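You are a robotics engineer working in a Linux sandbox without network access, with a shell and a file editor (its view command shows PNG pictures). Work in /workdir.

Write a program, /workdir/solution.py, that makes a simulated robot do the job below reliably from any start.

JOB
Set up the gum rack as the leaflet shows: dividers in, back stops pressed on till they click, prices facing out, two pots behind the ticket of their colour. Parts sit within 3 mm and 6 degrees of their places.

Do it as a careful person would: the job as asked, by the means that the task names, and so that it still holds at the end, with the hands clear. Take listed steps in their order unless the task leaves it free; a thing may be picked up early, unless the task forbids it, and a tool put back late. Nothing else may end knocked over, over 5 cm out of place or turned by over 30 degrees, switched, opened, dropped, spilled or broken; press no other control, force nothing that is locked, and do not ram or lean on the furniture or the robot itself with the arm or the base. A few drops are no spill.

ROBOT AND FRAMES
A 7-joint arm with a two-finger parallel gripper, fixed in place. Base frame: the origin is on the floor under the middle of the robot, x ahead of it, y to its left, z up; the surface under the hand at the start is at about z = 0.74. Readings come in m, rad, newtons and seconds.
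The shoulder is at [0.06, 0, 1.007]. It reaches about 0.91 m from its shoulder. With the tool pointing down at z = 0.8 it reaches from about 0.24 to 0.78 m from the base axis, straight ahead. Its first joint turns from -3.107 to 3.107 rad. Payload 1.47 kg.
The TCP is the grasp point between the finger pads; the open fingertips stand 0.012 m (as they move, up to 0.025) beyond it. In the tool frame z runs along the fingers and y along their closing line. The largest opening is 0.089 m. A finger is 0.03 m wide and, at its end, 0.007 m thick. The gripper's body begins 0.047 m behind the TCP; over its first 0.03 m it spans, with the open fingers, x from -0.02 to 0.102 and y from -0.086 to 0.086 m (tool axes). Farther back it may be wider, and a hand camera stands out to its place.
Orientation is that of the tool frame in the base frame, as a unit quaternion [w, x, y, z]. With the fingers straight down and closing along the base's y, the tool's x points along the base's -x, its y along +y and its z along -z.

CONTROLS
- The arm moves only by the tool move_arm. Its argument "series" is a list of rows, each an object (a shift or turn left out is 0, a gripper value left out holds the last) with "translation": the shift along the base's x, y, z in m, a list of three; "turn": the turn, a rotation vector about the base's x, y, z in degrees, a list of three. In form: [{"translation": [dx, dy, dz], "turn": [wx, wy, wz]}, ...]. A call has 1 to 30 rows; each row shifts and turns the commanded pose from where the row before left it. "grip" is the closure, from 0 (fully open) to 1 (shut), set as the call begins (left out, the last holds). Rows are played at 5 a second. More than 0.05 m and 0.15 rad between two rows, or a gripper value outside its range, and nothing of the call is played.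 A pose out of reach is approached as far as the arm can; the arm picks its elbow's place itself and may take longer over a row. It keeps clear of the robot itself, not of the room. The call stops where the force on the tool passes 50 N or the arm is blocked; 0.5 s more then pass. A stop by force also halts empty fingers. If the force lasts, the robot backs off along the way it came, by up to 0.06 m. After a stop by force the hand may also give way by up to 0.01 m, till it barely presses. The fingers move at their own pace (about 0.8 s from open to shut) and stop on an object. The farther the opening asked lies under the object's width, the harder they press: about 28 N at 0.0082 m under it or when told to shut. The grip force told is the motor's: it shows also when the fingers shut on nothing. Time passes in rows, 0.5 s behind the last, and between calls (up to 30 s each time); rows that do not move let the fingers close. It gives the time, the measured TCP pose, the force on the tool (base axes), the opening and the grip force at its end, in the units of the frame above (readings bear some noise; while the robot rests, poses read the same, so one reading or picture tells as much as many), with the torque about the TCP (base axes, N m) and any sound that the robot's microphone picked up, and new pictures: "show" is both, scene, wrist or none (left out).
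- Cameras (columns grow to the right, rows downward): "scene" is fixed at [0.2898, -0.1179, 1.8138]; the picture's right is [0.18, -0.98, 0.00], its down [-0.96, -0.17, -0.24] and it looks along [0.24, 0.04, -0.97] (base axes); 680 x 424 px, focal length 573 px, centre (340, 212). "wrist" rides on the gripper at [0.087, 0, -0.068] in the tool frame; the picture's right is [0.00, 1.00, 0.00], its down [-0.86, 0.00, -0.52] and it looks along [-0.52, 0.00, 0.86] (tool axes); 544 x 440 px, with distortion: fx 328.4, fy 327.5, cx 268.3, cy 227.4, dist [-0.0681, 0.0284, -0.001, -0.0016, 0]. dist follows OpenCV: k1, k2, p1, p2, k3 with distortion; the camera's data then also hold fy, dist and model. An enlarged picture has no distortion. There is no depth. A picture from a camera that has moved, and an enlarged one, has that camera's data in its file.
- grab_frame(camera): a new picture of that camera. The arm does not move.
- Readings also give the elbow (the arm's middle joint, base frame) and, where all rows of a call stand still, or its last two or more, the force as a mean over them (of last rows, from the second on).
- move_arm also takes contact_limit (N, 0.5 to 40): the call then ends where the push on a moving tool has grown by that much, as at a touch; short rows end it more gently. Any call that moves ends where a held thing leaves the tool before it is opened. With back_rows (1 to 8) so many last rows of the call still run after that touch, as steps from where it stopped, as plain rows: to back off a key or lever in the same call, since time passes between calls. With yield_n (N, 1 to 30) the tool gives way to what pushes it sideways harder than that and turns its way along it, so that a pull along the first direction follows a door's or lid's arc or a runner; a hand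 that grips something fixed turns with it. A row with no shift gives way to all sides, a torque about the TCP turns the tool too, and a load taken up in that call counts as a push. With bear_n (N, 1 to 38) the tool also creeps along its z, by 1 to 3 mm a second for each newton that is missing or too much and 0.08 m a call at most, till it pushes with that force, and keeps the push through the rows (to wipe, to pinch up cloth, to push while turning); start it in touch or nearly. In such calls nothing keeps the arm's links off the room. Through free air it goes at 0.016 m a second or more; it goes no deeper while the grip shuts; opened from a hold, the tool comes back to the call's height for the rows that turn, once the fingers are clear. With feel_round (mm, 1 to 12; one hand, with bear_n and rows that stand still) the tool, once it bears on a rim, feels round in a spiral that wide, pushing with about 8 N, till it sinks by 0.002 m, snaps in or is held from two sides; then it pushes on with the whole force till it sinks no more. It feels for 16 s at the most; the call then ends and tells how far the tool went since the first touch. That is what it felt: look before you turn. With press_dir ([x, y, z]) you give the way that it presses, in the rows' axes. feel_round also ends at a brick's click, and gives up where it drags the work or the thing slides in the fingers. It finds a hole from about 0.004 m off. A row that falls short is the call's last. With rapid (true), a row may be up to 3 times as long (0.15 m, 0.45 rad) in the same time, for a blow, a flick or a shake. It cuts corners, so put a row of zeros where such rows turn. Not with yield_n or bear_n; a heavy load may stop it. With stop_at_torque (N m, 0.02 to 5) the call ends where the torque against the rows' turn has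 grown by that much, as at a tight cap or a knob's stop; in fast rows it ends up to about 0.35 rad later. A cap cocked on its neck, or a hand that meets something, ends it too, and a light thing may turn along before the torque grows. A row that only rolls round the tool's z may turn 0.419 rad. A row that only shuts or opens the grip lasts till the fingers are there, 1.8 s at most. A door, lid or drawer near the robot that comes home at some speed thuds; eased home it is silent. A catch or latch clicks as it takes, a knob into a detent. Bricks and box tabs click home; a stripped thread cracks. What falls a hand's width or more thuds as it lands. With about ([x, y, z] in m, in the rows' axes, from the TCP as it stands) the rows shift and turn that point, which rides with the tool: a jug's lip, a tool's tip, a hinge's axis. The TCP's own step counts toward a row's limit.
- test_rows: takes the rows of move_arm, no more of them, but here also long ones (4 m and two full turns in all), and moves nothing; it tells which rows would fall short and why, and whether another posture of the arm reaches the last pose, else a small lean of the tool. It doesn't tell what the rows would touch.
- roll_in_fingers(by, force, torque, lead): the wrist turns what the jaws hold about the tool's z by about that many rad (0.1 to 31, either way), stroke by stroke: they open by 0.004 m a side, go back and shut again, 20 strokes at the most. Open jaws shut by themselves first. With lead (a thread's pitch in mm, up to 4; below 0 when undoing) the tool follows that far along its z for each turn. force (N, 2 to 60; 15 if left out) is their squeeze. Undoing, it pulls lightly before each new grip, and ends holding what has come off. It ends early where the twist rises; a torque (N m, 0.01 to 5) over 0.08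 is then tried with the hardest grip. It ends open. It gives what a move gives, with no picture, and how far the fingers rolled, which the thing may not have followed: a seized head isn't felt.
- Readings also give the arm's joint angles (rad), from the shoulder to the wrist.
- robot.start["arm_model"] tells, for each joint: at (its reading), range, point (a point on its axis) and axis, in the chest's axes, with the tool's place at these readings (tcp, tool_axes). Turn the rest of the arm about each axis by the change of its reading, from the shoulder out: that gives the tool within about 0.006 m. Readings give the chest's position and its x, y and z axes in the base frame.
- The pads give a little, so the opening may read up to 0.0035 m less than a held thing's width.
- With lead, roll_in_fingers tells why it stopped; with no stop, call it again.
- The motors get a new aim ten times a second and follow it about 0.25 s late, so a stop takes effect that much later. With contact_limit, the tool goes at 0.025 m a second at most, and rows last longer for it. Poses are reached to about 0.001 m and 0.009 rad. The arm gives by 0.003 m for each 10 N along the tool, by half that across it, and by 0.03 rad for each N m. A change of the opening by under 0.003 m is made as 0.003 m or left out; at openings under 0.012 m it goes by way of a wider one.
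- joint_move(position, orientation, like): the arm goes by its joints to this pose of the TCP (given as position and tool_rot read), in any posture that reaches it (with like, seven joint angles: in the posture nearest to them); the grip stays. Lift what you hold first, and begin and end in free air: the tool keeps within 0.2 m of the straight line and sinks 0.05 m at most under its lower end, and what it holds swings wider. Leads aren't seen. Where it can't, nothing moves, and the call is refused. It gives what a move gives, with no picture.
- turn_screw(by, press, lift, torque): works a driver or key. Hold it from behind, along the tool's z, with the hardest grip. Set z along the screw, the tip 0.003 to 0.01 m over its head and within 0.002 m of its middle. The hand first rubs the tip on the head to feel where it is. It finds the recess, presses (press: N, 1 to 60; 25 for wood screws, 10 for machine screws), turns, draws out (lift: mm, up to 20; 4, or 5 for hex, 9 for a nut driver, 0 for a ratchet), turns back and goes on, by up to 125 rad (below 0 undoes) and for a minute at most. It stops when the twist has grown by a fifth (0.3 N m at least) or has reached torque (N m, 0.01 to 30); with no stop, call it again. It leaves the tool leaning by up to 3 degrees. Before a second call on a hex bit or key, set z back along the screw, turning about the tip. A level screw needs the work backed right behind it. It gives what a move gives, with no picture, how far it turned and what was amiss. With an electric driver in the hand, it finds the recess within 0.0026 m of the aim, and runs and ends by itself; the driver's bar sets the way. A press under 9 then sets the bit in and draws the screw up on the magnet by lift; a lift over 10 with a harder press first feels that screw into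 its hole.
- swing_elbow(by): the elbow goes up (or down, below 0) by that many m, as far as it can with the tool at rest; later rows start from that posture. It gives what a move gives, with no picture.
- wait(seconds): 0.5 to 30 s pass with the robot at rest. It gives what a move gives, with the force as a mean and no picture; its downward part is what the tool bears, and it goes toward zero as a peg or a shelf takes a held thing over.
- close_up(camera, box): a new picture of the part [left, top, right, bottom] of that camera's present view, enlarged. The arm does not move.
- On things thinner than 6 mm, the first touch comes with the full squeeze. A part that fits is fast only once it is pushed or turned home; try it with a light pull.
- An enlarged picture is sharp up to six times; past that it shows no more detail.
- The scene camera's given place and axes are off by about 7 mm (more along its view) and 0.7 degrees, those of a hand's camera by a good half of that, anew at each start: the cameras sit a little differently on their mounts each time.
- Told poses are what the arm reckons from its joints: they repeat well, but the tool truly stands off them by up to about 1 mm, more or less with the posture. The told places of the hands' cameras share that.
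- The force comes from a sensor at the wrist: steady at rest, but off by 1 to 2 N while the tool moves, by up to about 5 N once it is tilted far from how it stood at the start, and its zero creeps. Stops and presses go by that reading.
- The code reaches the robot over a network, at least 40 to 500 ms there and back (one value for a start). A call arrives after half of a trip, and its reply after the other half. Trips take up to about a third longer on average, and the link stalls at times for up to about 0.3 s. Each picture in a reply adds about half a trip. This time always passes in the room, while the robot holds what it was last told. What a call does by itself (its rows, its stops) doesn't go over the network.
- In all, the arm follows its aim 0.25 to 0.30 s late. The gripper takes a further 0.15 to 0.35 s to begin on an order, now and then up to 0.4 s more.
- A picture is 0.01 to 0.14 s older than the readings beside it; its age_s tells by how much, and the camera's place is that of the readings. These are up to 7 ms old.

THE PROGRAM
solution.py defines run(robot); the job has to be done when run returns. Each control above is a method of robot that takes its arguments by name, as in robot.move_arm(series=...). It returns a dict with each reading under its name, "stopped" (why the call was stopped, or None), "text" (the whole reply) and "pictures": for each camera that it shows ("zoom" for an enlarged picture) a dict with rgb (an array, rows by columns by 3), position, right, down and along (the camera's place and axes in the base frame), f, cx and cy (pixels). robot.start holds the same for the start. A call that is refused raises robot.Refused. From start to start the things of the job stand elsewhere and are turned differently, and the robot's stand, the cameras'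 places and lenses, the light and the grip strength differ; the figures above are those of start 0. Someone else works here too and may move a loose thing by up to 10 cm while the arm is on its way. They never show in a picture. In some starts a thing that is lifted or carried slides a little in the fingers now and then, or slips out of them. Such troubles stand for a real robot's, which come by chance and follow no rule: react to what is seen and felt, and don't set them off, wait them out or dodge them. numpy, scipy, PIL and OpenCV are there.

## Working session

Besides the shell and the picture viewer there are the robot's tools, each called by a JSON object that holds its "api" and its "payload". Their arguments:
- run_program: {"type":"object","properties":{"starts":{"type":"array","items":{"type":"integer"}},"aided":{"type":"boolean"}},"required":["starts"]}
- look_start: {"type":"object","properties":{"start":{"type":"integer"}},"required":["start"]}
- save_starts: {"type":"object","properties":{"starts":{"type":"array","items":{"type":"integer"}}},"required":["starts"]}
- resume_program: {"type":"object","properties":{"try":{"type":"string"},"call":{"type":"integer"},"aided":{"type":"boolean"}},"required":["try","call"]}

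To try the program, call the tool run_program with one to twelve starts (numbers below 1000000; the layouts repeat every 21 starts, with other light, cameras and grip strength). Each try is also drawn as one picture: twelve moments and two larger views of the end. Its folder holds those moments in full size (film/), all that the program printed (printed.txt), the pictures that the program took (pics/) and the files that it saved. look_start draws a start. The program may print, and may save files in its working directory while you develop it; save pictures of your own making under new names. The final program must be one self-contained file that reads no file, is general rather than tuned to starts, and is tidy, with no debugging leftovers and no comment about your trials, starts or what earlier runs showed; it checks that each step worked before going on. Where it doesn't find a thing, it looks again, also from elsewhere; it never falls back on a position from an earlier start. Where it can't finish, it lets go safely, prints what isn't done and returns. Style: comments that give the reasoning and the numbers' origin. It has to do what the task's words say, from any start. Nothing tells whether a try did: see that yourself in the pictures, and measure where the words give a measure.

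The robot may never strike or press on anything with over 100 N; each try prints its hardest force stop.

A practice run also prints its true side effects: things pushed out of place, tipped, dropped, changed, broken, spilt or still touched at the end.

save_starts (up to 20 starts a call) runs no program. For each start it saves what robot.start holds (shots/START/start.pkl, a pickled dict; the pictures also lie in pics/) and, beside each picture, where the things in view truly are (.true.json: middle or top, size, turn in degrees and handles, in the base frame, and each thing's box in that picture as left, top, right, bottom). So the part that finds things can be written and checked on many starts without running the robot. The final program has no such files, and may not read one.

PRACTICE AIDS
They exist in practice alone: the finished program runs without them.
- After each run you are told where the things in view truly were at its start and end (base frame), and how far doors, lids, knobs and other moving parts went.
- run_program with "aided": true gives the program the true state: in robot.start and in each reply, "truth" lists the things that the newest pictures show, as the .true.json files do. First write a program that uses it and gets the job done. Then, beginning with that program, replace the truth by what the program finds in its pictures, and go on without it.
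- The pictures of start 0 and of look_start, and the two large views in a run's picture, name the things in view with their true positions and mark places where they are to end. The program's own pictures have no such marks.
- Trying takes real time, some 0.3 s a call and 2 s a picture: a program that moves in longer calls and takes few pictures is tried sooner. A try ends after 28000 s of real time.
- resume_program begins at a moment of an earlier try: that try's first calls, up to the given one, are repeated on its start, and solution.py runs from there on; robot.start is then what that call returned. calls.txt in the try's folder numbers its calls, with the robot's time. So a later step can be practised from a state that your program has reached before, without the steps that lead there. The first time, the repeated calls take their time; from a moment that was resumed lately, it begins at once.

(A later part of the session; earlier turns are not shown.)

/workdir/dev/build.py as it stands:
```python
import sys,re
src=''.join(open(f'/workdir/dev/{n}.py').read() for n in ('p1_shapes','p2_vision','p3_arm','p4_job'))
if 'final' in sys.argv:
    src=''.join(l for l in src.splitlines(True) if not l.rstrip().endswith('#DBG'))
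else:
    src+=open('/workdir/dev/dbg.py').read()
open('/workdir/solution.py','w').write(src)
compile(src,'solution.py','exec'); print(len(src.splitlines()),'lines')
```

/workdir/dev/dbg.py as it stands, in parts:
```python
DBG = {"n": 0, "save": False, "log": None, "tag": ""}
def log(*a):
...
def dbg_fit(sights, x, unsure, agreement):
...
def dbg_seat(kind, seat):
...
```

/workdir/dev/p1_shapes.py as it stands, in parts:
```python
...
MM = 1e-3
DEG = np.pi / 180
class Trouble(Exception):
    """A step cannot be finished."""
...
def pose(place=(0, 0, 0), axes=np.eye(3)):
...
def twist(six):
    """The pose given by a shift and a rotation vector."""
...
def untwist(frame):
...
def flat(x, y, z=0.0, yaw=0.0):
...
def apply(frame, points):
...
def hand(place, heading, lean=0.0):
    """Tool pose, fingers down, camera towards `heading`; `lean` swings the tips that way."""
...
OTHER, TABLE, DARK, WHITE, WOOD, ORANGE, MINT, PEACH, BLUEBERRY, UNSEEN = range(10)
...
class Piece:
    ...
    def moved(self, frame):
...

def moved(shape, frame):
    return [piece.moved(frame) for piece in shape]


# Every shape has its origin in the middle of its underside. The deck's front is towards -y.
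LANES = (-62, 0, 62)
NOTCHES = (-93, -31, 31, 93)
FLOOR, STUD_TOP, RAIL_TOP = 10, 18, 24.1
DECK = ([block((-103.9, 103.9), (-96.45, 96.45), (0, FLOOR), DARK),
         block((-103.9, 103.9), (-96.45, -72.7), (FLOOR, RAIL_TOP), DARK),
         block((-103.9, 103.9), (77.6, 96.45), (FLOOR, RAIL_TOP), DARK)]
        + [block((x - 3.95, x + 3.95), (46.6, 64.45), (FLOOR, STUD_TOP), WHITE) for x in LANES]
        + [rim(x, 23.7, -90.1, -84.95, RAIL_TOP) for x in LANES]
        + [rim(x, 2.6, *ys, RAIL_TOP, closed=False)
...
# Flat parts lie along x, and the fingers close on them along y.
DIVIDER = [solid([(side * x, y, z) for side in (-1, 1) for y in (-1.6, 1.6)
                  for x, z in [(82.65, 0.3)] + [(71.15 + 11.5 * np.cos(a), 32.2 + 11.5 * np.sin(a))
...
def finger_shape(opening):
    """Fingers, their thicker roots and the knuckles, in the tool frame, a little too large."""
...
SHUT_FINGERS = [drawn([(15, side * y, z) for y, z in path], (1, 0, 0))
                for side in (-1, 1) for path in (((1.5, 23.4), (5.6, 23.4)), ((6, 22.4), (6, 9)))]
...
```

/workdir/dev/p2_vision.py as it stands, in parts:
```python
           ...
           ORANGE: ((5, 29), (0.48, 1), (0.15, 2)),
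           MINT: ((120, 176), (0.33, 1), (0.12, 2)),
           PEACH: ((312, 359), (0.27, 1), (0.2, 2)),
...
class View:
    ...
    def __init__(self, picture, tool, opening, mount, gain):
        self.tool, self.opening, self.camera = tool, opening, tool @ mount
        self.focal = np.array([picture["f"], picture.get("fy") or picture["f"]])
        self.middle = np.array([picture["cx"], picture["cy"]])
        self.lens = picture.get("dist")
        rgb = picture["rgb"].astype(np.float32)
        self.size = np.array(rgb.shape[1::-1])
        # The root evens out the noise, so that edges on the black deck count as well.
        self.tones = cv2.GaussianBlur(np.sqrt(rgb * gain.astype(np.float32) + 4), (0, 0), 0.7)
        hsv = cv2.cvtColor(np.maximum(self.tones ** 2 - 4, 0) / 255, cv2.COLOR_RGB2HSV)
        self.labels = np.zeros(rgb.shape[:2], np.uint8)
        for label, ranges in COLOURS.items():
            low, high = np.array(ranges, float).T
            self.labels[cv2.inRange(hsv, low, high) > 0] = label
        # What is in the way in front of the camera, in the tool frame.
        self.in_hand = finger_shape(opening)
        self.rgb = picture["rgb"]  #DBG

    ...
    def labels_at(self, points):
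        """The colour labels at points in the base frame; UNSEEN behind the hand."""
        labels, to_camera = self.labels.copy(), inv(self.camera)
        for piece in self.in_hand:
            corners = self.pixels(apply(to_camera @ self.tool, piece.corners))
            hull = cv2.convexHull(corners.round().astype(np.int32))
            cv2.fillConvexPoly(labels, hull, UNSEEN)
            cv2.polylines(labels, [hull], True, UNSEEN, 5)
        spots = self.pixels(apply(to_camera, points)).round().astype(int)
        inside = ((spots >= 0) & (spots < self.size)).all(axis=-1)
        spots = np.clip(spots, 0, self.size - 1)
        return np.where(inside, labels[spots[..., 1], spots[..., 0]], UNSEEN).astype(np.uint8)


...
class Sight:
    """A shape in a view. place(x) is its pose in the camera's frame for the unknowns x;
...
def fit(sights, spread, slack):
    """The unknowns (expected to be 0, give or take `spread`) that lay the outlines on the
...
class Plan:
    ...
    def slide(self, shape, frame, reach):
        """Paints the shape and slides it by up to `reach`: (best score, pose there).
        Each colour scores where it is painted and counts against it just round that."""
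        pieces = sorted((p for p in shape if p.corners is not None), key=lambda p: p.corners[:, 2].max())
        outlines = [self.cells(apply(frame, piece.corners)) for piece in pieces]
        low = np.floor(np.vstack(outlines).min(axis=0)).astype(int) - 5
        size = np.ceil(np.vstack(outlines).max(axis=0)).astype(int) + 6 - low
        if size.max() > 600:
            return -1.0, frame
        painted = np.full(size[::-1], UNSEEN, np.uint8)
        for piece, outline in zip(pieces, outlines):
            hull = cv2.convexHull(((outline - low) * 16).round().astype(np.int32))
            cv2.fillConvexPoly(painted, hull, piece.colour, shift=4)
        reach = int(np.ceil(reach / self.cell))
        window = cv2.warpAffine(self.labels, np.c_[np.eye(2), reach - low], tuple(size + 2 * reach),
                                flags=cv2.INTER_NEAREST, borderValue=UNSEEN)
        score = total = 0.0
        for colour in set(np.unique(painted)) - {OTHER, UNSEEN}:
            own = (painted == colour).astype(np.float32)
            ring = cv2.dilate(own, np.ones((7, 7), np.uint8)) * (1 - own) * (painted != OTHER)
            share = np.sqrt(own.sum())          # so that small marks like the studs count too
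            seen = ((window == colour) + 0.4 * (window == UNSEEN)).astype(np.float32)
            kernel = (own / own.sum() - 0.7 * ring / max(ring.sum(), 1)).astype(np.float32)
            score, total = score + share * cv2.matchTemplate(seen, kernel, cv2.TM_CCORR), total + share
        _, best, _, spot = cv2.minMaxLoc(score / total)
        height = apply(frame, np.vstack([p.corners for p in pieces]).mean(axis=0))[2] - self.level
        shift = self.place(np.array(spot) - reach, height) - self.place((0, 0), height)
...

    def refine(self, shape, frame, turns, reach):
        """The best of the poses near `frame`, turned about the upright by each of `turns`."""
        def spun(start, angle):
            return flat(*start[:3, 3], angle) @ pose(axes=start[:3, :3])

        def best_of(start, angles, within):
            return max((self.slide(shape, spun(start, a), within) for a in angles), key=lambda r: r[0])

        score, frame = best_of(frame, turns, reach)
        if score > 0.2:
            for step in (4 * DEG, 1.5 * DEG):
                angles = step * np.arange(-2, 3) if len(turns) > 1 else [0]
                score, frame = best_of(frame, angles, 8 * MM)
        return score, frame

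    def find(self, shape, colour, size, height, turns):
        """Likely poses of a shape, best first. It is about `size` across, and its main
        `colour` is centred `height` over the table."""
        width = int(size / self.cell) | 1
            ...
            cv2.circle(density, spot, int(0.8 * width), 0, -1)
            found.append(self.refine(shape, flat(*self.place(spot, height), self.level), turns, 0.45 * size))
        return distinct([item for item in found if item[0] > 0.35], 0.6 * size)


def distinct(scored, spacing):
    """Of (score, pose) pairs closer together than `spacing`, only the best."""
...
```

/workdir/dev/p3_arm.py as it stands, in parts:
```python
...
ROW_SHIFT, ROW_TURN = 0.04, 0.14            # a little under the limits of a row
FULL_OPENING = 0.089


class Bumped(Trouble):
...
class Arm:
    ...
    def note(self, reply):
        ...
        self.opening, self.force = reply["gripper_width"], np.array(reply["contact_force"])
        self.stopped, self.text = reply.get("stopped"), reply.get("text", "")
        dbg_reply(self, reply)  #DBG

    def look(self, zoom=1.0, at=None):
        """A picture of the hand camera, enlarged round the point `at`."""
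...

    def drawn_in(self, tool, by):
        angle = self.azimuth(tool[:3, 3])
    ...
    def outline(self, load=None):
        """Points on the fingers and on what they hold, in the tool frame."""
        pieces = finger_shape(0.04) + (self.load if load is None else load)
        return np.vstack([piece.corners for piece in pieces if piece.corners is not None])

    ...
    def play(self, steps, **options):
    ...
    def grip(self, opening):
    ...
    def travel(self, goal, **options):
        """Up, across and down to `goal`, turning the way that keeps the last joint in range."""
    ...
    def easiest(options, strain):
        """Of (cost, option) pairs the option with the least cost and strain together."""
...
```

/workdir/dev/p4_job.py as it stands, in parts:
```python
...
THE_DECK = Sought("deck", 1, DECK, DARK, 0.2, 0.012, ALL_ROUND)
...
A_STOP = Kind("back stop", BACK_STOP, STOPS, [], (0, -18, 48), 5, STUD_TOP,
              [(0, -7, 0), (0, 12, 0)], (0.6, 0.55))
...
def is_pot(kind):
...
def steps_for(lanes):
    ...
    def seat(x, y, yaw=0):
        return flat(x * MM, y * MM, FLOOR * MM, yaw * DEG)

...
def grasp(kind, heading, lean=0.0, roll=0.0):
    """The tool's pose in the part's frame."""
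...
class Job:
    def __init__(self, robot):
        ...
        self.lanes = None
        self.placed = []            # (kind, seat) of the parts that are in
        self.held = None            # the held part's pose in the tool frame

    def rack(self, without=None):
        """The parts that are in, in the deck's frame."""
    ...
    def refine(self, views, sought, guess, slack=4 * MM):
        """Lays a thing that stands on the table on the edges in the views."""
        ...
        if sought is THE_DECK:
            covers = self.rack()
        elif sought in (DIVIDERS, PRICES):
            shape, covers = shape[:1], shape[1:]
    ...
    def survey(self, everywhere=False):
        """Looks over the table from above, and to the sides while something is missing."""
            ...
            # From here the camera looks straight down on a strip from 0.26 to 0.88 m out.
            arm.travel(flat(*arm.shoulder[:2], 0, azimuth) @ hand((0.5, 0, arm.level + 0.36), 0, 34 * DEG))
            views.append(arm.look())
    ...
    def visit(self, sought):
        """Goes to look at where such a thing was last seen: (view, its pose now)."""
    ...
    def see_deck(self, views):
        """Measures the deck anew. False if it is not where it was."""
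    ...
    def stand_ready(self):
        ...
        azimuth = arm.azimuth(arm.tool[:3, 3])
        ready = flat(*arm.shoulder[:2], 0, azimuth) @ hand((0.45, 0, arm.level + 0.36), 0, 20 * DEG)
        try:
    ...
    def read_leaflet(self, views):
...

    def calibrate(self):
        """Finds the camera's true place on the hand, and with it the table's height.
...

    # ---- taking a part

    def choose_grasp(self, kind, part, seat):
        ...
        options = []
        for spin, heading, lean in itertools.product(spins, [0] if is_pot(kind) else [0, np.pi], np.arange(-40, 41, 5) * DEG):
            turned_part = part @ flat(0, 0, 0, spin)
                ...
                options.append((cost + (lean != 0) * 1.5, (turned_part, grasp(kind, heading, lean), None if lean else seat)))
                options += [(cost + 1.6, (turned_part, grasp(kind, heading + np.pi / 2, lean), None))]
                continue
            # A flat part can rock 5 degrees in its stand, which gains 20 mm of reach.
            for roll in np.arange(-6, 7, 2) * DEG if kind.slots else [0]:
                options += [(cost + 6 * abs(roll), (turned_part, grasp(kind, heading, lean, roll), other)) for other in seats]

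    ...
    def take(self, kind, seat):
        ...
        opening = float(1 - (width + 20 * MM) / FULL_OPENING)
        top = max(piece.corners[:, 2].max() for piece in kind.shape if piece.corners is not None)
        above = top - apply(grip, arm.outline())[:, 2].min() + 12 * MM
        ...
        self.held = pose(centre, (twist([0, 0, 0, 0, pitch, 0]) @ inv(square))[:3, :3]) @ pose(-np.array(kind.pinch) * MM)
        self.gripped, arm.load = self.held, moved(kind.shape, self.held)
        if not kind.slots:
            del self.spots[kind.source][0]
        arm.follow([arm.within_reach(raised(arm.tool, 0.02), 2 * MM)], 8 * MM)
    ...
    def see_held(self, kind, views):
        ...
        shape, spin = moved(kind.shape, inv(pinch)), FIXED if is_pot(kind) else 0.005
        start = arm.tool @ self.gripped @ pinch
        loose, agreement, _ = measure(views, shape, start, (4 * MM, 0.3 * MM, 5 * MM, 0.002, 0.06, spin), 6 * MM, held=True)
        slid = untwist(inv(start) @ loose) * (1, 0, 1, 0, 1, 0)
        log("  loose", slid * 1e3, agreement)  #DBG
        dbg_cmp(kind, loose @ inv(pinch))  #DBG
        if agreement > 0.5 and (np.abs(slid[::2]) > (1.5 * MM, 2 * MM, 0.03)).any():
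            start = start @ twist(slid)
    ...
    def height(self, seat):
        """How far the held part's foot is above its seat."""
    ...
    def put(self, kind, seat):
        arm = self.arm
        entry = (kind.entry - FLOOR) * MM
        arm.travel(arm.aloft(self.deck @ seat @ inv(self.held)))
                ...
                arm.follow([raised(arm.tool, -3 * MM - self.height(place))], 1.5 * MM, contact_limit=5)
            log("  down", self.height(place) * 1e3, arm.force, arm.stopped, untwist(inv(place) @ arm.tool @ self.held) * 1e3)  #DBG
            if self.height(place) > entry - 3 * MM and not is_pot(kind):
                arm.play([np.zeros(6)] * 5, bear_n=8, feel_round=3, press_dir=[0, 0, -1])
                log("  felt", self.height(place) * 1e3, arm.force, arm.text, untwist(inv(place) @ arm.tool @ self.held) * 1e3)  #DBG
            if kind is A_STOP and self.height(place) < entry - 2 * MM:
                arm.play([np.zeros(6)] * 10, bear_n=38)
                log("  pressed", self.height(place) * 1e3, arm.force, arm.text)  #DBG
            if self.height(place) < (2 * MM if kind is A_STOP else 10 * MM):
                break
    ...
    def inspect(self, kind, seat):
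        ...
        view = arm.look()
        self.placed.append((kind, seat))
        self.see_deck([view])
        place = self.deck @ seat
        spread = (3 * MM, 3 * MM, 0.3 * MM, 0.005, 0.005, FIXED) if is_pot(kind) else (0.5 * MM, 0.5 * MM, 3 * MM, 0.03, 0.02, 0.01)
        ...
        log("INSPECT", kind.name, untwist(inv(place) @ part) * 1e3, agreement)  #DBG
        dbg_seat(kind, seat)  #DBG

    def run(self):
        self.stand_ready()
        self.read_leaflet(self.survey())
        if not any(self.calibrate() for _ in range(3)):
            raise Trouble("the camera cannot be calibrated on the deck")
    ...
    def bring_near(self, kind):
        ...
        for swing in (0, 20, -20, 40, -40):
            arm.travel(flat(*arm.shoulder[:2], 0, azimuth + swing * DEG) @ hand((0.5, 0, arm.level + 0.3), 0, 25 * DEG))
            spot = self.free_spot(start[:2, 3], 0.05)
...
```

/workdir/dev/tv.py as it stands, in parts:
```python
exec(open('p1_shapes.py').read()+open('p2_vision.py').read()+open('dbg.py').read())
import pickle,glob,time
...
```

```bash
cd /workdir/dev; python3 - <<'E'
s=open('p1_shapes.py').read()
s=s.replace("for y in (-1.6, 1.6)","for y in (-1.7, 1.7)")
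s=s.replace("FLOOR, STUD_TOP, RAIL_TOP = 10, 18, 24.1","FLOOR, STUD_TOP, RAIL_TOP = 10, 18, 24.1\nSEAT = 11.3                 # the height at which parts come to rest on the deck, by touch")
open('p1_shapes.py','w').write(s)

s=open('p2_vision.py').read()
s=s.replace("MINT: ((120, 176), (0.33, 1), (0.12, 2))","MINT: ((90, 176), (0.33, 1), (0.12, 2))")
s=s.replace("""        for piece in self.in_hand:
            corners""","""        for piece in bodies(self.in_hand):
            corners""")
s=s.replace("""sorted((p for p in shape if p.corners is not None), key=lambda p: p.corners[:, 2].max())""","""sorted(bodies(shape), key=lambda piece: piece.corners[:, 2].max())""")
s=s.replace('''self.rgb = picture["rgb"]  #DBG''','''self.rgb, self.picture, self.gain = picture["rgb"], picture, gain  #DBG''')
a=s.index('    def refine(self, shape'); b=s.index('    def find(self')
s=s[:a]+'''    def refine(self, shape, frame, turns, reach):
        """(score, pose) near `frame`, for each of the few best turns about the upright.
        Squarish things look much alike from several sides, so the edges decide later."""
        def spun(start, angle):
            return flat(*start[:3, 3], angle) @ pose(axes=start[:3, :3])

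        tried = [self.slide(shape, spun(frame, angle), reach) for angle in turns]
        scores = np.array([score for score, _ in tried])
        peaks = (scores >= np.roll(scores, 1)) & (scores >= np.roll(scores, -1)) & (scores > 0.6 * scores.max())
        found = []
        for score, frame in sorted(itertools.compress(tried, peaks), key=lambda item: -item[0])[:4]:
            for step in (4 * DEG, 1.5 * DEG) if score > 0.2 and len(turns) > 1 else ():
                score, frame = max((self.slide(shape, spun(frame, k * step), 8 * MM) for k in range(-2, 3)),
                                   key=lambda item: item[0])
            found.append((score, frame))
        return found

'''+s[b:]
s=s.replace("found.append(self.refine(shape, flat(*self.place(spot, height), self.level), turns, 0.45 * size))","found += self.refine(shape, flat(*self.place(spot, height), self.level), turns, 0.45 * size)")
s=s.replace("return distinct([item for item in found if item[0] > 0.35], 0.6 * size)","return [item for item in found if item[0] > 0.35]")
s=s.replace('"""Likely poses of a shape, best first. It is','"""(score, pose) wherever a shape may be. It is')
open('p2_vision.py','w').write(s)

s=open('p1_shapes.py').read()
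s=s.replace('''def moved(shape, frame):
    return [piece.moved(frame) for piece in shape]
''','''def moved(shape, frame):
    return [piece.moved(frame) for piece in shape]


def bodies(shape):
    """The pieces that are not mere lines."""
    return [piece for piece in shape if piece.corners is not None]


def corners_of(shape):
    return np.vstack([piece.corners for piece in bodies(shape)])
''')
open('p1_shapes.py','w').write(s)

s=open('p3_arm.py').read()
s=s.replace('''        pieces = finger_shape(0.04) + (self.load if load is None else load)
        return np.vstack([piece.corners for piece in pieces if piece.corners is not None])''','''        return np.vstack([FINGER_CORNERS] + [piece.corners for piece in bodies(self.load if load is None else load)])''')
s=s.replace("FULL_OPENING = 0.089\n","FULL_OPENING = 0.089\nFINGER_CORNERS = corners_of(finger_shape(0.04))\n")
s=s.replace('''        self.stopped, self.text = reply.get("stopped"), reply.get("text", "")''','''        self.stopped, self.heard = reply.get("stopped"), str(reply.get("heard", ""))''')
s=s.replace('''    def drawn_in(self''','''    def outwards(self, azimuth, out, height, heading=0.0, lean=0.0):
        """A tool pose given round the shoulder and over the table."""
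        return flat(*self.shoulder[:2], self.level, azimuth) @ hand((out, 0, height), heading, lean)

    def drawn_in(self''')
open('p3_arm.py','w').write(s)

s=open('p4_job.py').read()
s=s.replace("flat(x * MM, y * MM, FLOOR * MM, yaw * DEG)","flat(x * MM, y * MM, SEAT * MM, yaw * DEG)")
s=s.replace("entry = (kind.entry - FLOOR) * MM","entry = (kind.entry - SEAT) * MM")
s=s.replace('''        self.placed = []            # (kind, seat) of the parts that are in
''','''        self.placed = []            # (kind, pose on the deck) of the parts that are in
''')
s=s.replace('''            covers = self.rack()
''','''            # Pots hide most of the deck; then what stands in it has to serve as well.
            crowded = any(is_pot(kind) for kind, _ in self.placed)
            shape, covers = (shape + self.rack(), []) if crowded else (shape, self.rack())
''')
s=s.replace("arm.travel(flat(*arm.shoulder[:2], 0, azimuth) @ hand((0.5, 0, arm.level + 0.36), 0, 34 * DEG))","arm.travel(arm.outwards(azimuth, 0.5, 0.36, lean=34 * DEG))")
s=s.replace("ready = flat(*arm.shoulder[:2], 0, azimuth) @ hand((0.45, 0, arm.level + 0.36), 0, 20 * DEG)","ready = arm.outwards(azimuth, 0.5, 0.36, lean=34 * DEG)")
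s=s.replace("arm.travel(flat(*arm.shoulder[:2], 0, azimuth + swing * DEG) @ hand((0.5, 0, arm.level + 0.3), 0, 25 * DEG))","arm.travel(arm.outwards(azimuth + swing * DEG, 0.5, 0.3, lean=25 * DEG))")
a=s.index('    def calibrate(self)'); b=s.index('    # ---- taking a part')
s=s[:a]+'''    def see_fingers(self):
        """Finds the camera's true place on the hand from the shut fingers, and returns the
        view. It may be 10 mm off its told place, so the fit starts from all over that range."""
        arm = self.arm
        azimuth = arm.azimuth(arm.tool[:3, 3])
        arm.grip(0)
        round_tips = np.array([(15, -9, 12), (15, -9, 22), (15, -4, 26), (15, 4, 26), (15, 9, 22), (15, 9, 12)]) * MM
        for turn in [azimuth] + sorted(np.arange(-70, 71, 20) * DEG, key=lambda a: abs(a - azimuth)):
            arm.travel(arm.outwards(turn, 0.5, 0.36, lean=34 * DEG))
            view = arm.look(3, apply(arm.tool, (0.015, 0, 0.012)))
            fits = []
            for shift in itertools.product(np.arange(-12, 13, 4) * MM, repeat=2):
                start = arm.mount @ flat(*shift)
                tips = Sight(view, SHUT_FINGERS, lambda x, start=start: inv(start @ flat(*x)))
                x, _ = fit([tips], [3 * MM] * 3, 2.5 * MM)
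                fits.append((tips.agreement(x) - norm(x + (*shift, 0)), start @ flat(*x)))
            agreement, mount = max(fits, key=lambda item: item[0])
            view.in_hand, view.camera = [], view.tool @ mount
            behind = view.labels_at(apply(view.tool, round_tips))
            log("fingers", agreement, behind, untwist(inv(arm.mount) @ mount) * 1e3)  #DBG
            if agreement > 0.9 and DARK not in behind:      # black on black would mislead
                arm.mount = mount
                arm.grip(FULL_OPENING)
                return view
        raise Trouble("the fingers cannot be made out in the hand camera")

    def calibrate(self, fingers):
        """Finds the camera's true aim, and the table's height, from the deck seen from three
        sides together with the view of the fingers. False if these do not agree."""
        arm = self.arm
        deck, mount = self.visit(THE_DECK)[1], arm.mount
        middle = deck[:3, 3]
        # Unknown: the mount, the deck, and how far the tool stands off each told pose.
        spread = [2 * MM] * 3 + [0.007] * 3 + [0.01] * 3 + [0.001, 0.001, 0.05] + [0.3 * MM] * 9
        sights = [Sight(fingers, SHUT_FINGERS, lambda x: inv(mount @ twist(x[:6])))]
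        for first, turn, lean, distance in ((12, 0, 10, 0.3), (15, -110, 0, 0.25), (18, 110, 0, 0.25)):
            ahead = flat(*-apply(mount, (0, 0, distance)))
            options = [(abs(other - turn) * DEG, hand(middle, arm.azimuth(middle) + other * DEG, lean * DEG) @ ahead)
                       for other in range(turn - 40, turn + 41, 10)]
            arm.travel(arm.easiest(options, arm.strain))
            view = arm.look(1.2, middle)

            def place(x, first=first, tool=view.tool):
                return inv(flat(*x[first:first + 3]) @ tool @ mount @ twist(x[:6])) @ deck @ twist(x[6:12])

            sights.append(Sight(view, DECK, place, moved(view.in_hand, inv(deck) @ view.tool)))
        x, _ = fit(sights, spread, 5 * MM)
        log("calibrated", x[:6] * 1e3, np.array([s.agreement(x) for s in sights]), deck @ twist(x[6:12]))  #DBG
        dbg_fit(sights, x, x, 0)  #DBG
        if min(sight.agreement(x) for sight in sights) < 0.7:
            return False
        arm.mount, self.deck = mount @ twist(x[:6]), deck @ twist(x[6:12])
        arm.level, self.spots[THE_DECK] = self.deck[2, 3], [self.deck]
        return True

'''+s[b:]
s=s.replace('''        self.read_leaflet(self.survey())
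        if not any(self.calibrate() for _ in range(3)):''','''        fingers = self.see_fingers()
        self.read_leaflet(self.survey())
        if not any(self.calibrate(fingers) for _ in range(3)):''')
s=s.replace("np.arange(-40, 41, 5) * DEG):","np.arange(-10, 41, 5) * DEG):")
s=s.replace('''                options += [(cost + 1.6, (turned_part, grasp(kind, heading + np.pi / 2, lean), None))]
                continue
''','''                options += [(cost + 1.6, (turned_part, grasp(kind, heading + np.pi / 2, lean), None))]
                continue
            if is_pot(kind):
                options.append((cost + 1, (turned_part, grasp(kind, heading, lean), None)))
''')
s=s.replace("top = max(piece.corners[:, 2].max() for piece in kind.shape if piece.corners is not None)","top = corners_of(kind.shape)[:, 2].max()")
s=s.replace('''        start = arm.tool @ self.gripped @ pinch
''','''        start = arm.tool @ self.gripped @ pinch
        dbg_dump(kind, views, self.anchor, arm)  #DBG
''')
s=s.replace("        self.gripped, arm.load = self.held, moved(kind.shape, self.held)\n","        self.gripped, arm.load = self.held, moved(kind.shape, self.held)\n        self.anchor = self.held  #DBG\n")
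s=s.replace("(1.5 * MM, 2 * MM, 0.03)).any()","(2 * MM, 4 * MM, 0.05)).any()")
s=s.replace('''                arm.play([np.zeros(6)] * 10, bear_n=38)
                log("  pressed", self.height(place) * 1e3, arm.force, arm.text)  #DBG
            if self.height(place) < (2 * MM if kind is A_STOP else 10 * MM):''','''                for force in (12, 20, 29, 38):
                    arm.play([np.zeros(6)] * 5, bear_n=force)
                    log("  pressed", self.height(place) * 1e3, arm.force, arm.heard)  #DBG
                    if arm.heard:
                        break
            if arm.heard if kind is A_STOP else self.height(place) < 10 * MM:''')
s=s.replace("arm.force, arm.text, untwist","arm.force, arm.stopped, untwist")
s=s.replace('''        self.placed.append((kind, seat))
        self.see_deck([view])
''','''        self.placed.append((kind, seat))
        self.see_deck([view])
''')
s=s.replace('''        dbg_seat(kind, seat)  #DBG
''','''        dbg_seat(kind, seat)  #DBG
        if agreement > 0.5:
            self.placed[-1] = (kind, inv(self.deck) @ part)
''')
open('p4_job.py','w').write(s)
E
cat >> dbg.py <<'E'
def dbg_dump(kind, views, anchor, arm):
    if not DBG.get("dump", True): return
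    import pickle
    DBG["k"] = DBG.get("k", 0) + 1
    pics = [dict(v.picture, rgb=cv2.imencode(".png", v.picture["rgb"])[1]) for v in views]
    pickle.dump(dict(name=kind.name, pics=pics, tool=arm.tool, w=arm.opening, mount=arm.mount, gain=[v.gain for v in views], anchor=anchor, truth=DBG["truth"]), open(f"held{DBG['k']:03d}.pkl", "wb"))
E
cat > sum.sh <<'E'
#!/bin/bash
for d in "$@"; do echo; echo "== $d $(grep -h calibrated $d/log.txt | cut -c12-)"; grep "^take\|  down\|INSPECT\|truth-seat\|TROUBLE\|  felt\|  deck\|pressed\|^bring" $d/log.txt | sed 's/stopped in row.*got//' | awk '/^take/{printf "\n%s:",substr($2,1,3) ($3~/^</?"":substr($3,1,1))} /^  down/{printf " dn%.1f",$2} /  felt/{printf " FELT%.1f",$2} /pressed/{printf " p%.1f%s",$2,$6} /^bring/{printf " BRING"} /^  deck/{if($NF<0.7)printf " d%s",$NF} /INSPECT/{sub(/INSPECT [a-z ]*\[/,""); printf " I%.1f,%.1f,%.1f/%s",$1,$2,$3,$7} /truth-seat/{sub(/\[/,""); printf " T%.1f,%.1f",$2,$3} /TROUBLE/{printf " %s",$0}' | tr '\n' '|'; done; echo
E
chmod +x sum.sh; python3 build.py
```

```text
1406 lines
```

{"api": "run_program", "payload": {"starts": [0,1,3,6,7,8], "aided": true}}

```text
start 0: the program ran to its end; ended at 152 s after 104 calls; force stops 0; side effects: lanes divider is still touched; picture: runs/010_start0/film.png
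truly, at the start (base frame, m): lane deck middle [0.49, -0.055, 0.752], turned -19.0 degrees; lane divider middle [0.587, 0.215, 0.772], turned -92.0 degrees; lane divider middle [0.586, 0.181, 0.772], turned -92.0 degrees; lane divider middle [0.585, 0.147, 0.772], turned -92.0 degrees; lane divider middle [0.584, 0.113, 0.772], turned -92.0 degrees; mint price ticket middle [0.606, 0.306, 0.774], turned -89.0 degrees; mint gum pot middle [0.728, -0.412, 0.78], turned -10.0 degrees; mint gum pot middle [0.51, -0.244, 0.78], turned -36.0 degrees; peach price ticket middle [0.654, 0.307, 0.774], turned -89.0 degrees; peach gum pot middle [0.626, -0.261, 0.78], turned 33.0 degrees; peach gum pot middle [0.439, -0.328, 0.78], turned -16.0 degrees; blueberry price ticket middle [0.558, 0.304, 0.774], turned -89.0 degrees; blueberry gum pot middle [0.555, -0.418, 0.78], turned 72.0 degrees; blueberry gum pot middle [0.521, -0.328, 0.78], turned 21.0 degrees; back stop middle [0.393, 0.305, 0.771], turned -84.0 degrees; back stop middle [0.758, 0.281, 0.771], turned -111.0 degrees
truly, at the end (base frame, m): lane deck middle [0.49, -0.055, 0.752], turned -19.0 degrees; lane divider middle [0.578, -0.084, 0.789], turned -19.0 degrees; lane divider middle [0.521, -0.063, 0.773], turned -19.0 degrees; lane divider middle [0.462, -0.043, 0.773], turned -19.0 degrees; lane divider middle [0.404, -0.022, 0.773], turned -19.0 degrees; mint price ticket middle [0.606, 0.306, 0.774], turned -89.0 degrees; mint gum pot middle [0.728, -0.412, 0.78], turned -10.0 degrees; mint gum pot middle [0.51, -0.244, 0.78], turned -36.0 degrees; peach price ticket middle [0.654, 0.307, 0.774], turned -89.0 degrees; peach gum pot middle [0.626, -0.261, 0.78], turned 33.0 degrees; peach gum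 pot middle [0.439, -0.328, 0.78], turned -16.0 degrees; blueberry price ticket middle [0.558, 0.304, 0.774], turned -89.0 degrees; blueberry gum pot middle [0.555, -0.418, 0.78], turned 72.0 degrees; blueberry gum pot middle [0.521, -0.328, 0.78], turned 21.0 degrees; back stop middle [0.393, 0.305, 0.771], turned -84.0 degrees; back stop middle [0.758, 0.281, 0.771], turned -111.0 degrees
Not done: deck lost

start 1: the program ran to its end; ended at 776 s after 444 calls; force stops 0; side effects: none; picture: runs/010_start1/film.png
truly, at the start (base frame, m): lane deck middle [0.462, -0.078, 0.752], turned -18.0 degrees; lane divider middle [0.553, 0.2, 0.772], turned -77.0 degrees; lane divider middle [0.561, 0.167, 0.772], turned -77.0 degrees; lane divider middle [0.568, 0.134, 0.772], turned -77.0 degrees; lane divider middle [0.576, 0.101, 0.772], turned -77.0 degrees; mint price ticket middle [0.567, 0.296, 0.774], turned -86.0 degrees; mint gum pot middle [0.719, -0.38, 0.78], turned 14.0 degrees; mint gum pot middle [0.64, -0.215, 0.78], turned -16.0 degrees; peach price ticket middle [0.615, 0.3, 0.774], turned -86.0 degrees; peach gum pot middle [0.621, -0.296, 0.78], turned 25.0 degrees; peach gum pot middle [0.579, -0.462, 0.78], turned 1.0 degrees; blueberry price ticket middle [0.519, 0.293, 0.774], turned -86.0 degrees; blueberry gum pot middle [0.605, -0.38, 0.78], turned 50.0 degrees; blueberry gum pot middle [0.434, -0.326, 0.78], turned 4.0 degrees; back stop middle [0.38, 0.246, 0.771], turned -77.0 degrees; back stop middle [0.762, 0.392, 0.771], turned -78.0 degrees
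truly, at the end (base frame, m): lane deck middle [0.464, -0.079, 0.752], turned -19.0 degrees; lane divider middle [0.553, -0.106, 0.773], turned -19.0 degrees; lane divider middle [0.493, -0.086, 0.773], turned -19.0 degrees; lane divider middle [0.377, -0.046, 0.773], turned -19.0 degrees; lane divider middle [0.435, -0.067, 0.773], turned -19.0 degrees; mint price ticket middle [0.376, -0.141, 0.775], turned -19.0 degrees; mint gum pot middle [0.39, -0.103, 0.792], turned 116.0 degrees; mint gum pot middle [0.407, -0.054, 0.792], turned 69.0 degrees; peach price ticket middle [0.435, -0.161, 0.775], turned -19.0 degrees; peach gum pot middle [0.465, -0.074, 0.792], turned 126.0 degrees; peach gum pot middle [0.449, -0.123, 0.792], turned 117.0 degrees; blueberry price ticket middle [0.493, -0.181, 0.775], turned -19.0 degrees; blueberry gum pot middle [0.508, -0.143, 0.792], turned 151.0 degrees; blueberry gum pot middle [0.525, -0.094, 0.792], turned 117.0 degrees; back stop middle [0.422, -0.009, 0.782], turned -19.0 degrees; back stop middle [0.539, -0.049, 0.782], turned -19.0 degrees

start 3: the program ran to its end; ended at 344 s after 199 calls; force stops 0; side effects: none; picture: runs/010_start3/film.png
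truly, at the start (base frame, m): lane deck middle [0.536, 0.022, 0.752], turned 171.0 degrees; lane divider middle [0.611, 0.273, 0.772], turned -87.0 degrees; lane divider middle [0.613, 0.239, 0.772], turned -87.0 degrees; lane divider middle [0.615, 0.205, 0.772], turned -87.0 degrees; lane divider middle [0.616, 0.171, 0.772], turned -87.0 degrees; mint price ticket middle [0.637, 0.374, 0.774], turned -94.0 degrees; mint gum pot middle [0.641, -0.403, 0.78], turned -22.0 degrees; mint gum pot middle [0.482, -0.14, 0.78], turned -34.0 degrees; peach price ticket middle [0.685, 0.371, 0.774], turned -94.0 degrees; peach gum pot middle [0.682, -0.184, 0.78], turned 2.0 degrees; peach gum pot middle [0.411, -0.269, 0.78], turned -33.0 degrees; blueberry price ticket middle [0.589, 0.377, 0.774], turned -94.0 degrees; blueberry gum pot middle [0.674, -0.305, 0.78], turned 53.0 degrees; blueberry gum pot middle [0.576, -0.224, 0.78], turned 32.0 degrees; back stop middle [0.496, 0.528, 0.771], turned -98.0 degrees; back stop middle [0.705, 0.492, 0.771], turned -103.0 degrees
truly, at the end (base frame, m): lane deck middle [0.536, 0.022, 0.752], turned 171.0 degrees; lane divider middle [0.444, 0.034, 0.773], turned 171.0 degrees; lane divider middle [0.506, 0.025, 0.773], turned 171.0 degrees; lane divider middle [0.567, 0.015, 0.773], turned 171.0 degrees; lane divider middle [0.628, 0.006, 0.773], turned 171.0 degrees; mint price ticket middle [0.637, 0.374, 0.774], turned -94.0 degrees; mint gum pot middle [0.641, -0.403, 0.78], turned -22.0 degrees; mint gum pot middle [0.482, -0.14, 0.78], turned -34.0 degrees; peach price ticket middle [0.685, 0.371, 0.774], turned -94.0 degrees; peach gum pot middle [0.682, -0.184, 0.78], turned 2.0 degrees; peach gum pot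 middle [0.411, -0.269, 0.78], turned -33.0 degrees; blueberry price ticket middle [0.589, 0.377, 0.774], turned -94.0 degrees; blueberry gum pot middle [0.674, -0.305, 0.78], turned 53.0 degrees; blueberry gum pot middle [0.576, -0.224, 0.78], turned 32.0 degrees; back stop middle [0.422, 0.551, 0.771], turned -51.0 degrees; back stop middle [0.705, 0.492, 0.771], turned -103.0 degrees
Not done: stopped in row 10: the held thing left the tool; the commanded pose is now the measured one

start 6: the program ran to its end; ended at 156 s after 100 calls; force stops 0; side effects: none; picture: runs/010_start6/film.png
truly, at the start (base frame, m): lane deck middle [0.623, -0.056, 0.752], turned 165.0 degrees; lane divider middle [0.557, 0.213, 0.772], turned -87.0 degrees; lane divider middle [0.56, 0.179, 0.772], turned -87.0 degrees; lane divider middle [0.562, 0.145, 0.772], turned -87.0 degrees; lane divider middle [0.564, 0.111, 0.772], turned -87.0 degrees; mint price ticket middle [0.583, 0.298, 0.774], turned -84.0 degrees; mint gum pot middle [0.73, -0.41, 0.78], turned -2.0 degrees; mint gum pot middle [0.442, -0.151, 0.78], turned 1.0 degrees; peach price ticket middle [0.631, 0.303, 0.774], turned -84.0 degrees; peach gum pot middle [0.669, -0.268, 0.78], turned 30.0 degrees; peach gum pot middle [0.49, -0.425, 0.78], turned -31.0 degrees; blueberry price ticket middle [0.535, 0.293, 0.774], turned -84.0 degrees; blueberry gum pot middle [0.556, -0.253, 0.78], turned 17.0 degrees; blueberry gum pot middle [0.48, -0.333, 0.78], turned 2.0 degrees; back stop middle [0.398, 0.272, 0.771], turned -117.0 degrees; back stop middle [0.774, 0.384, 0.771], turned -83.0 degrees
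truly, at the end (base frame, m): lane deck middle [0.623, -0.056, 0.752], turned 165.0 degrees; lane divider middle [0.557, 0.208, 0.772], turned -86.0 degrees; lane divider middle [0.593, -0.05, 0.773], turned 165.0 degrees; lane divider middle [0.652, -0.066, 0.773], turned 165.0 degrees; lane divider middle [0.712, -0.082, 0.773], turned -15.0 degrees; mint price ticket middle [0.583, 0.298, 0.774], turned -84.0 degrees; mint gum pot middle [0.73, -0.41, 0.78], turned -2.0 degrees; mint gum pot middle [0.442, -0.151, 0.78], turned 1.0 degrees; peach price ticket middle [0.631, 0.303, 0.774], turned -84.0 degrees; peach gum pot middle [0.669, -0.268, 0.78], turned 30.0 degrees; peach gum pot middle [0.49, -0.425, 0.78], turned -31.0 degrees; blueberry price ticket middle [0.535, 0.293, 0.774], turned -84.0 degrees; blueberry gum pot middle [0.556, -0.253, 0.78], turned 17.0 degrees; blueberry gum pot middle [0.48, -0.333, 0.78], turned 2.0 degrees; back stop middle [0.398, 0.272, 0.771], turned -117.0 degrees; back stop middle [0.774, 0.384, 0.771], turned -83.0 degrees
Not done: stopped in row 6: the held thing left the tool; the commanded pose is now the measured one

start 7: the program ran to its end; ended at 807 s after 494 calls; force stops 0; side effects: none; picture: runs/010_start7/film.png
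truly, at the start (base frame, m): lane deck middle [0.499, -0.119, 0.752], turned -25.0 degrees; lane divider middle [0.609, 0.158, 0.772], turned -90.0 degrees; lane divider middle [0.61, 0.124, 0.772], turned -90.0 degrees; lane divider middle [0.61, 0.09, 0.772], turned -90.0 degrees; lane divider middle [0.61, 0.056, 0.772], turned -90.0 degrees; mint price ticket middle [0.561, 0.238, 0.774], turned -79.0 degrees; mint gum pot middle [0.634, -0.55, 0.78], turned 1.0 degrees; mint gum pot middle [0.519, -0.302, 0.78], turned -54.0 degrees; peach price ticket middle [0.608, 0.247, 0.774], turned -79.0 degrees; peach gum pot middle [0.611, -0.305, 0.78], turned 26.0 degrees; peach gum pot middle [0.392, -0.37, 0.78], turned -14.0 degrees; blueberry price ticket middle [0.514, 0.229, 0.774], turned -79.0 degrees; blueberry gum pot middle [0.622, -0.466, 0.78], turned 59.0 degrees; blueberry gum pot middle [0.49, -0.423, 0.78], turned 39.0 degrees; back stop middle [0.383, 0.295, 0.771], turned -82.0 degrees; back stop middle [0.722, 0.292, 0.771], turned -95.0 degrees
truly, at the end (base frame, m): lane deck middle [0.502, -0.12, 0.752], turned -25.0 degrees; lane divider middle [0.589, -0.157, 0.773], turned -25.0 degrees; lane divider middle [0.532, -0.13, 0.773], turned -25.0 degrees; lane divider middle [0.476, -0.104, 0.773], turned -25.0 degrees; lane divider middle [0.42, -0.078, 0.773], turned -25.0 degrees; mint price ticket middle [0.41, -0.171, 0.775], turned -25.0 degrees; mint gum pot middle [0.426, -0.135, 0.792], turned 126.0 degrees; mint gum pot middle [0.45, -0.088, 0.792], turned 40.0 degrees; peach price ticket middle [0.465, -0.2, 0.775], turned -25.0 degrees; peach gum pot middle [0.481, -0.162, 0.792], turned 121.0 degrees; peach gum pot middle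 [0.504, -0.116, 0.792], turned 95.0 degrees; blueberry price ticket middle [0.522, -0.224, 0.775], turned -25.0 degrees; blueberry gum pot middle [0.538, -0.189, 0.792], turned 169.0 degrees; blueberry gum pot middle [0.562, -0.141, 0.792], turned 148.0 degrees; back stop middle [0.469, -0.045, 0.782], turned -25.0 degrees; back stop middle [0.581, -0.099, 0.782], turned -25.0 degrees

start 8: the program ran to its end; ended at 758 s after 451 calls; force stops 0; side effects: none; picture: runs/010_start8/film.png
truly, at the start (base frame, m): lane deck middle [0.432, -0.054, 0.752], turned -168.0 degrees; lane divider middle [0.52, 0.21, 0.772], turned -84.0 degrees; lane divider middle [0.523, 0.176, 0.772], turned -84.0 degrees; lane divider middle [0.527, 0.142, 0.772], turned -84.0 degrees; lane divider middle [0.53, 0.109, 0.772], turned -84.0 degrees; mint price ticket middle [0.634, 0.303, 0.774], turned -89.0 degrees; mint gum pot middle [0.696, -0.416, 0.78], turned 14.0 degrees; mint gum pot middle [0.429, -0.247, 0.78], turned 95.0 degrees; peach price ticket middle [0.682, 0.304, 0.774], turned -89.0 degrees; peach gum pot middle [0.601, -0.295, 0.78], turned 13.0 degrees; peach gum pot middle [0.418, -0.365, 0.78], turned -82.0 degrees; blueberry price ticket middle [0.586, 0.302, 0.774], turned -89.0 degrees; blueberry gum pot middle [0.614, -0.401, 0.78], turned 33.0 degrees; blueberry gum pot middle [0.508, -0.365, 0.78], turned -156.0 degrees; back stop middle [0.489, 0.344, 0.771], turned -77.0 degrees; back stop middle [0.677, 0.398, 0.771], turned -68.0 degrees
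truly, at the end (base frame, m): lane deck middle [0.43, -0.055, 0.752], turned -168.0 degrees; lane divider middle [0.34, -0.077, 0.773], turned -168.0 degrees; lane divider middle [0.4, -0.065, 0.773], turned -168.0 degrees; lane divider middle [0.461, -0.051, 0.773], turned -168.0 degrees; lane divider middle [0.521, -0.038, 0.773], turned -168.0 degrees; mint price ticket middle [0.471, 0.043, 0.775], turned -168.0 degrees; mint gum pot middle [0.482, 0.003, 0.792], turned -33.0 degrees; mint gum pot middle [0.492, -0.047, 0.792], turned 47.0 degrees; peach price ticket middle [0.411, 0.03, 0.775], turned -168.0 degrees; peach gum pot middle [0.42, -0.01, 0.792], turned -32.0 degrees; peach gum pot middle [0.431, -0.06, 0.792], turned -114.0 degrees; blueberry price ticket middle [0.351, 0.017, 0.775], turned -167.0 degrees; blueberry gum pot middle [0.359, -0.023, 0.792], turned -13.0 degrees; blueberry gum pot middle [0.371, -0.075, 0.792], turned 172.0 degrees; back stop middle [0.502, -0.094, 0.782], turned -168.0 degrees; back stop middle [0.677, 0.398, 0.771], turned -68.0 degrees
```

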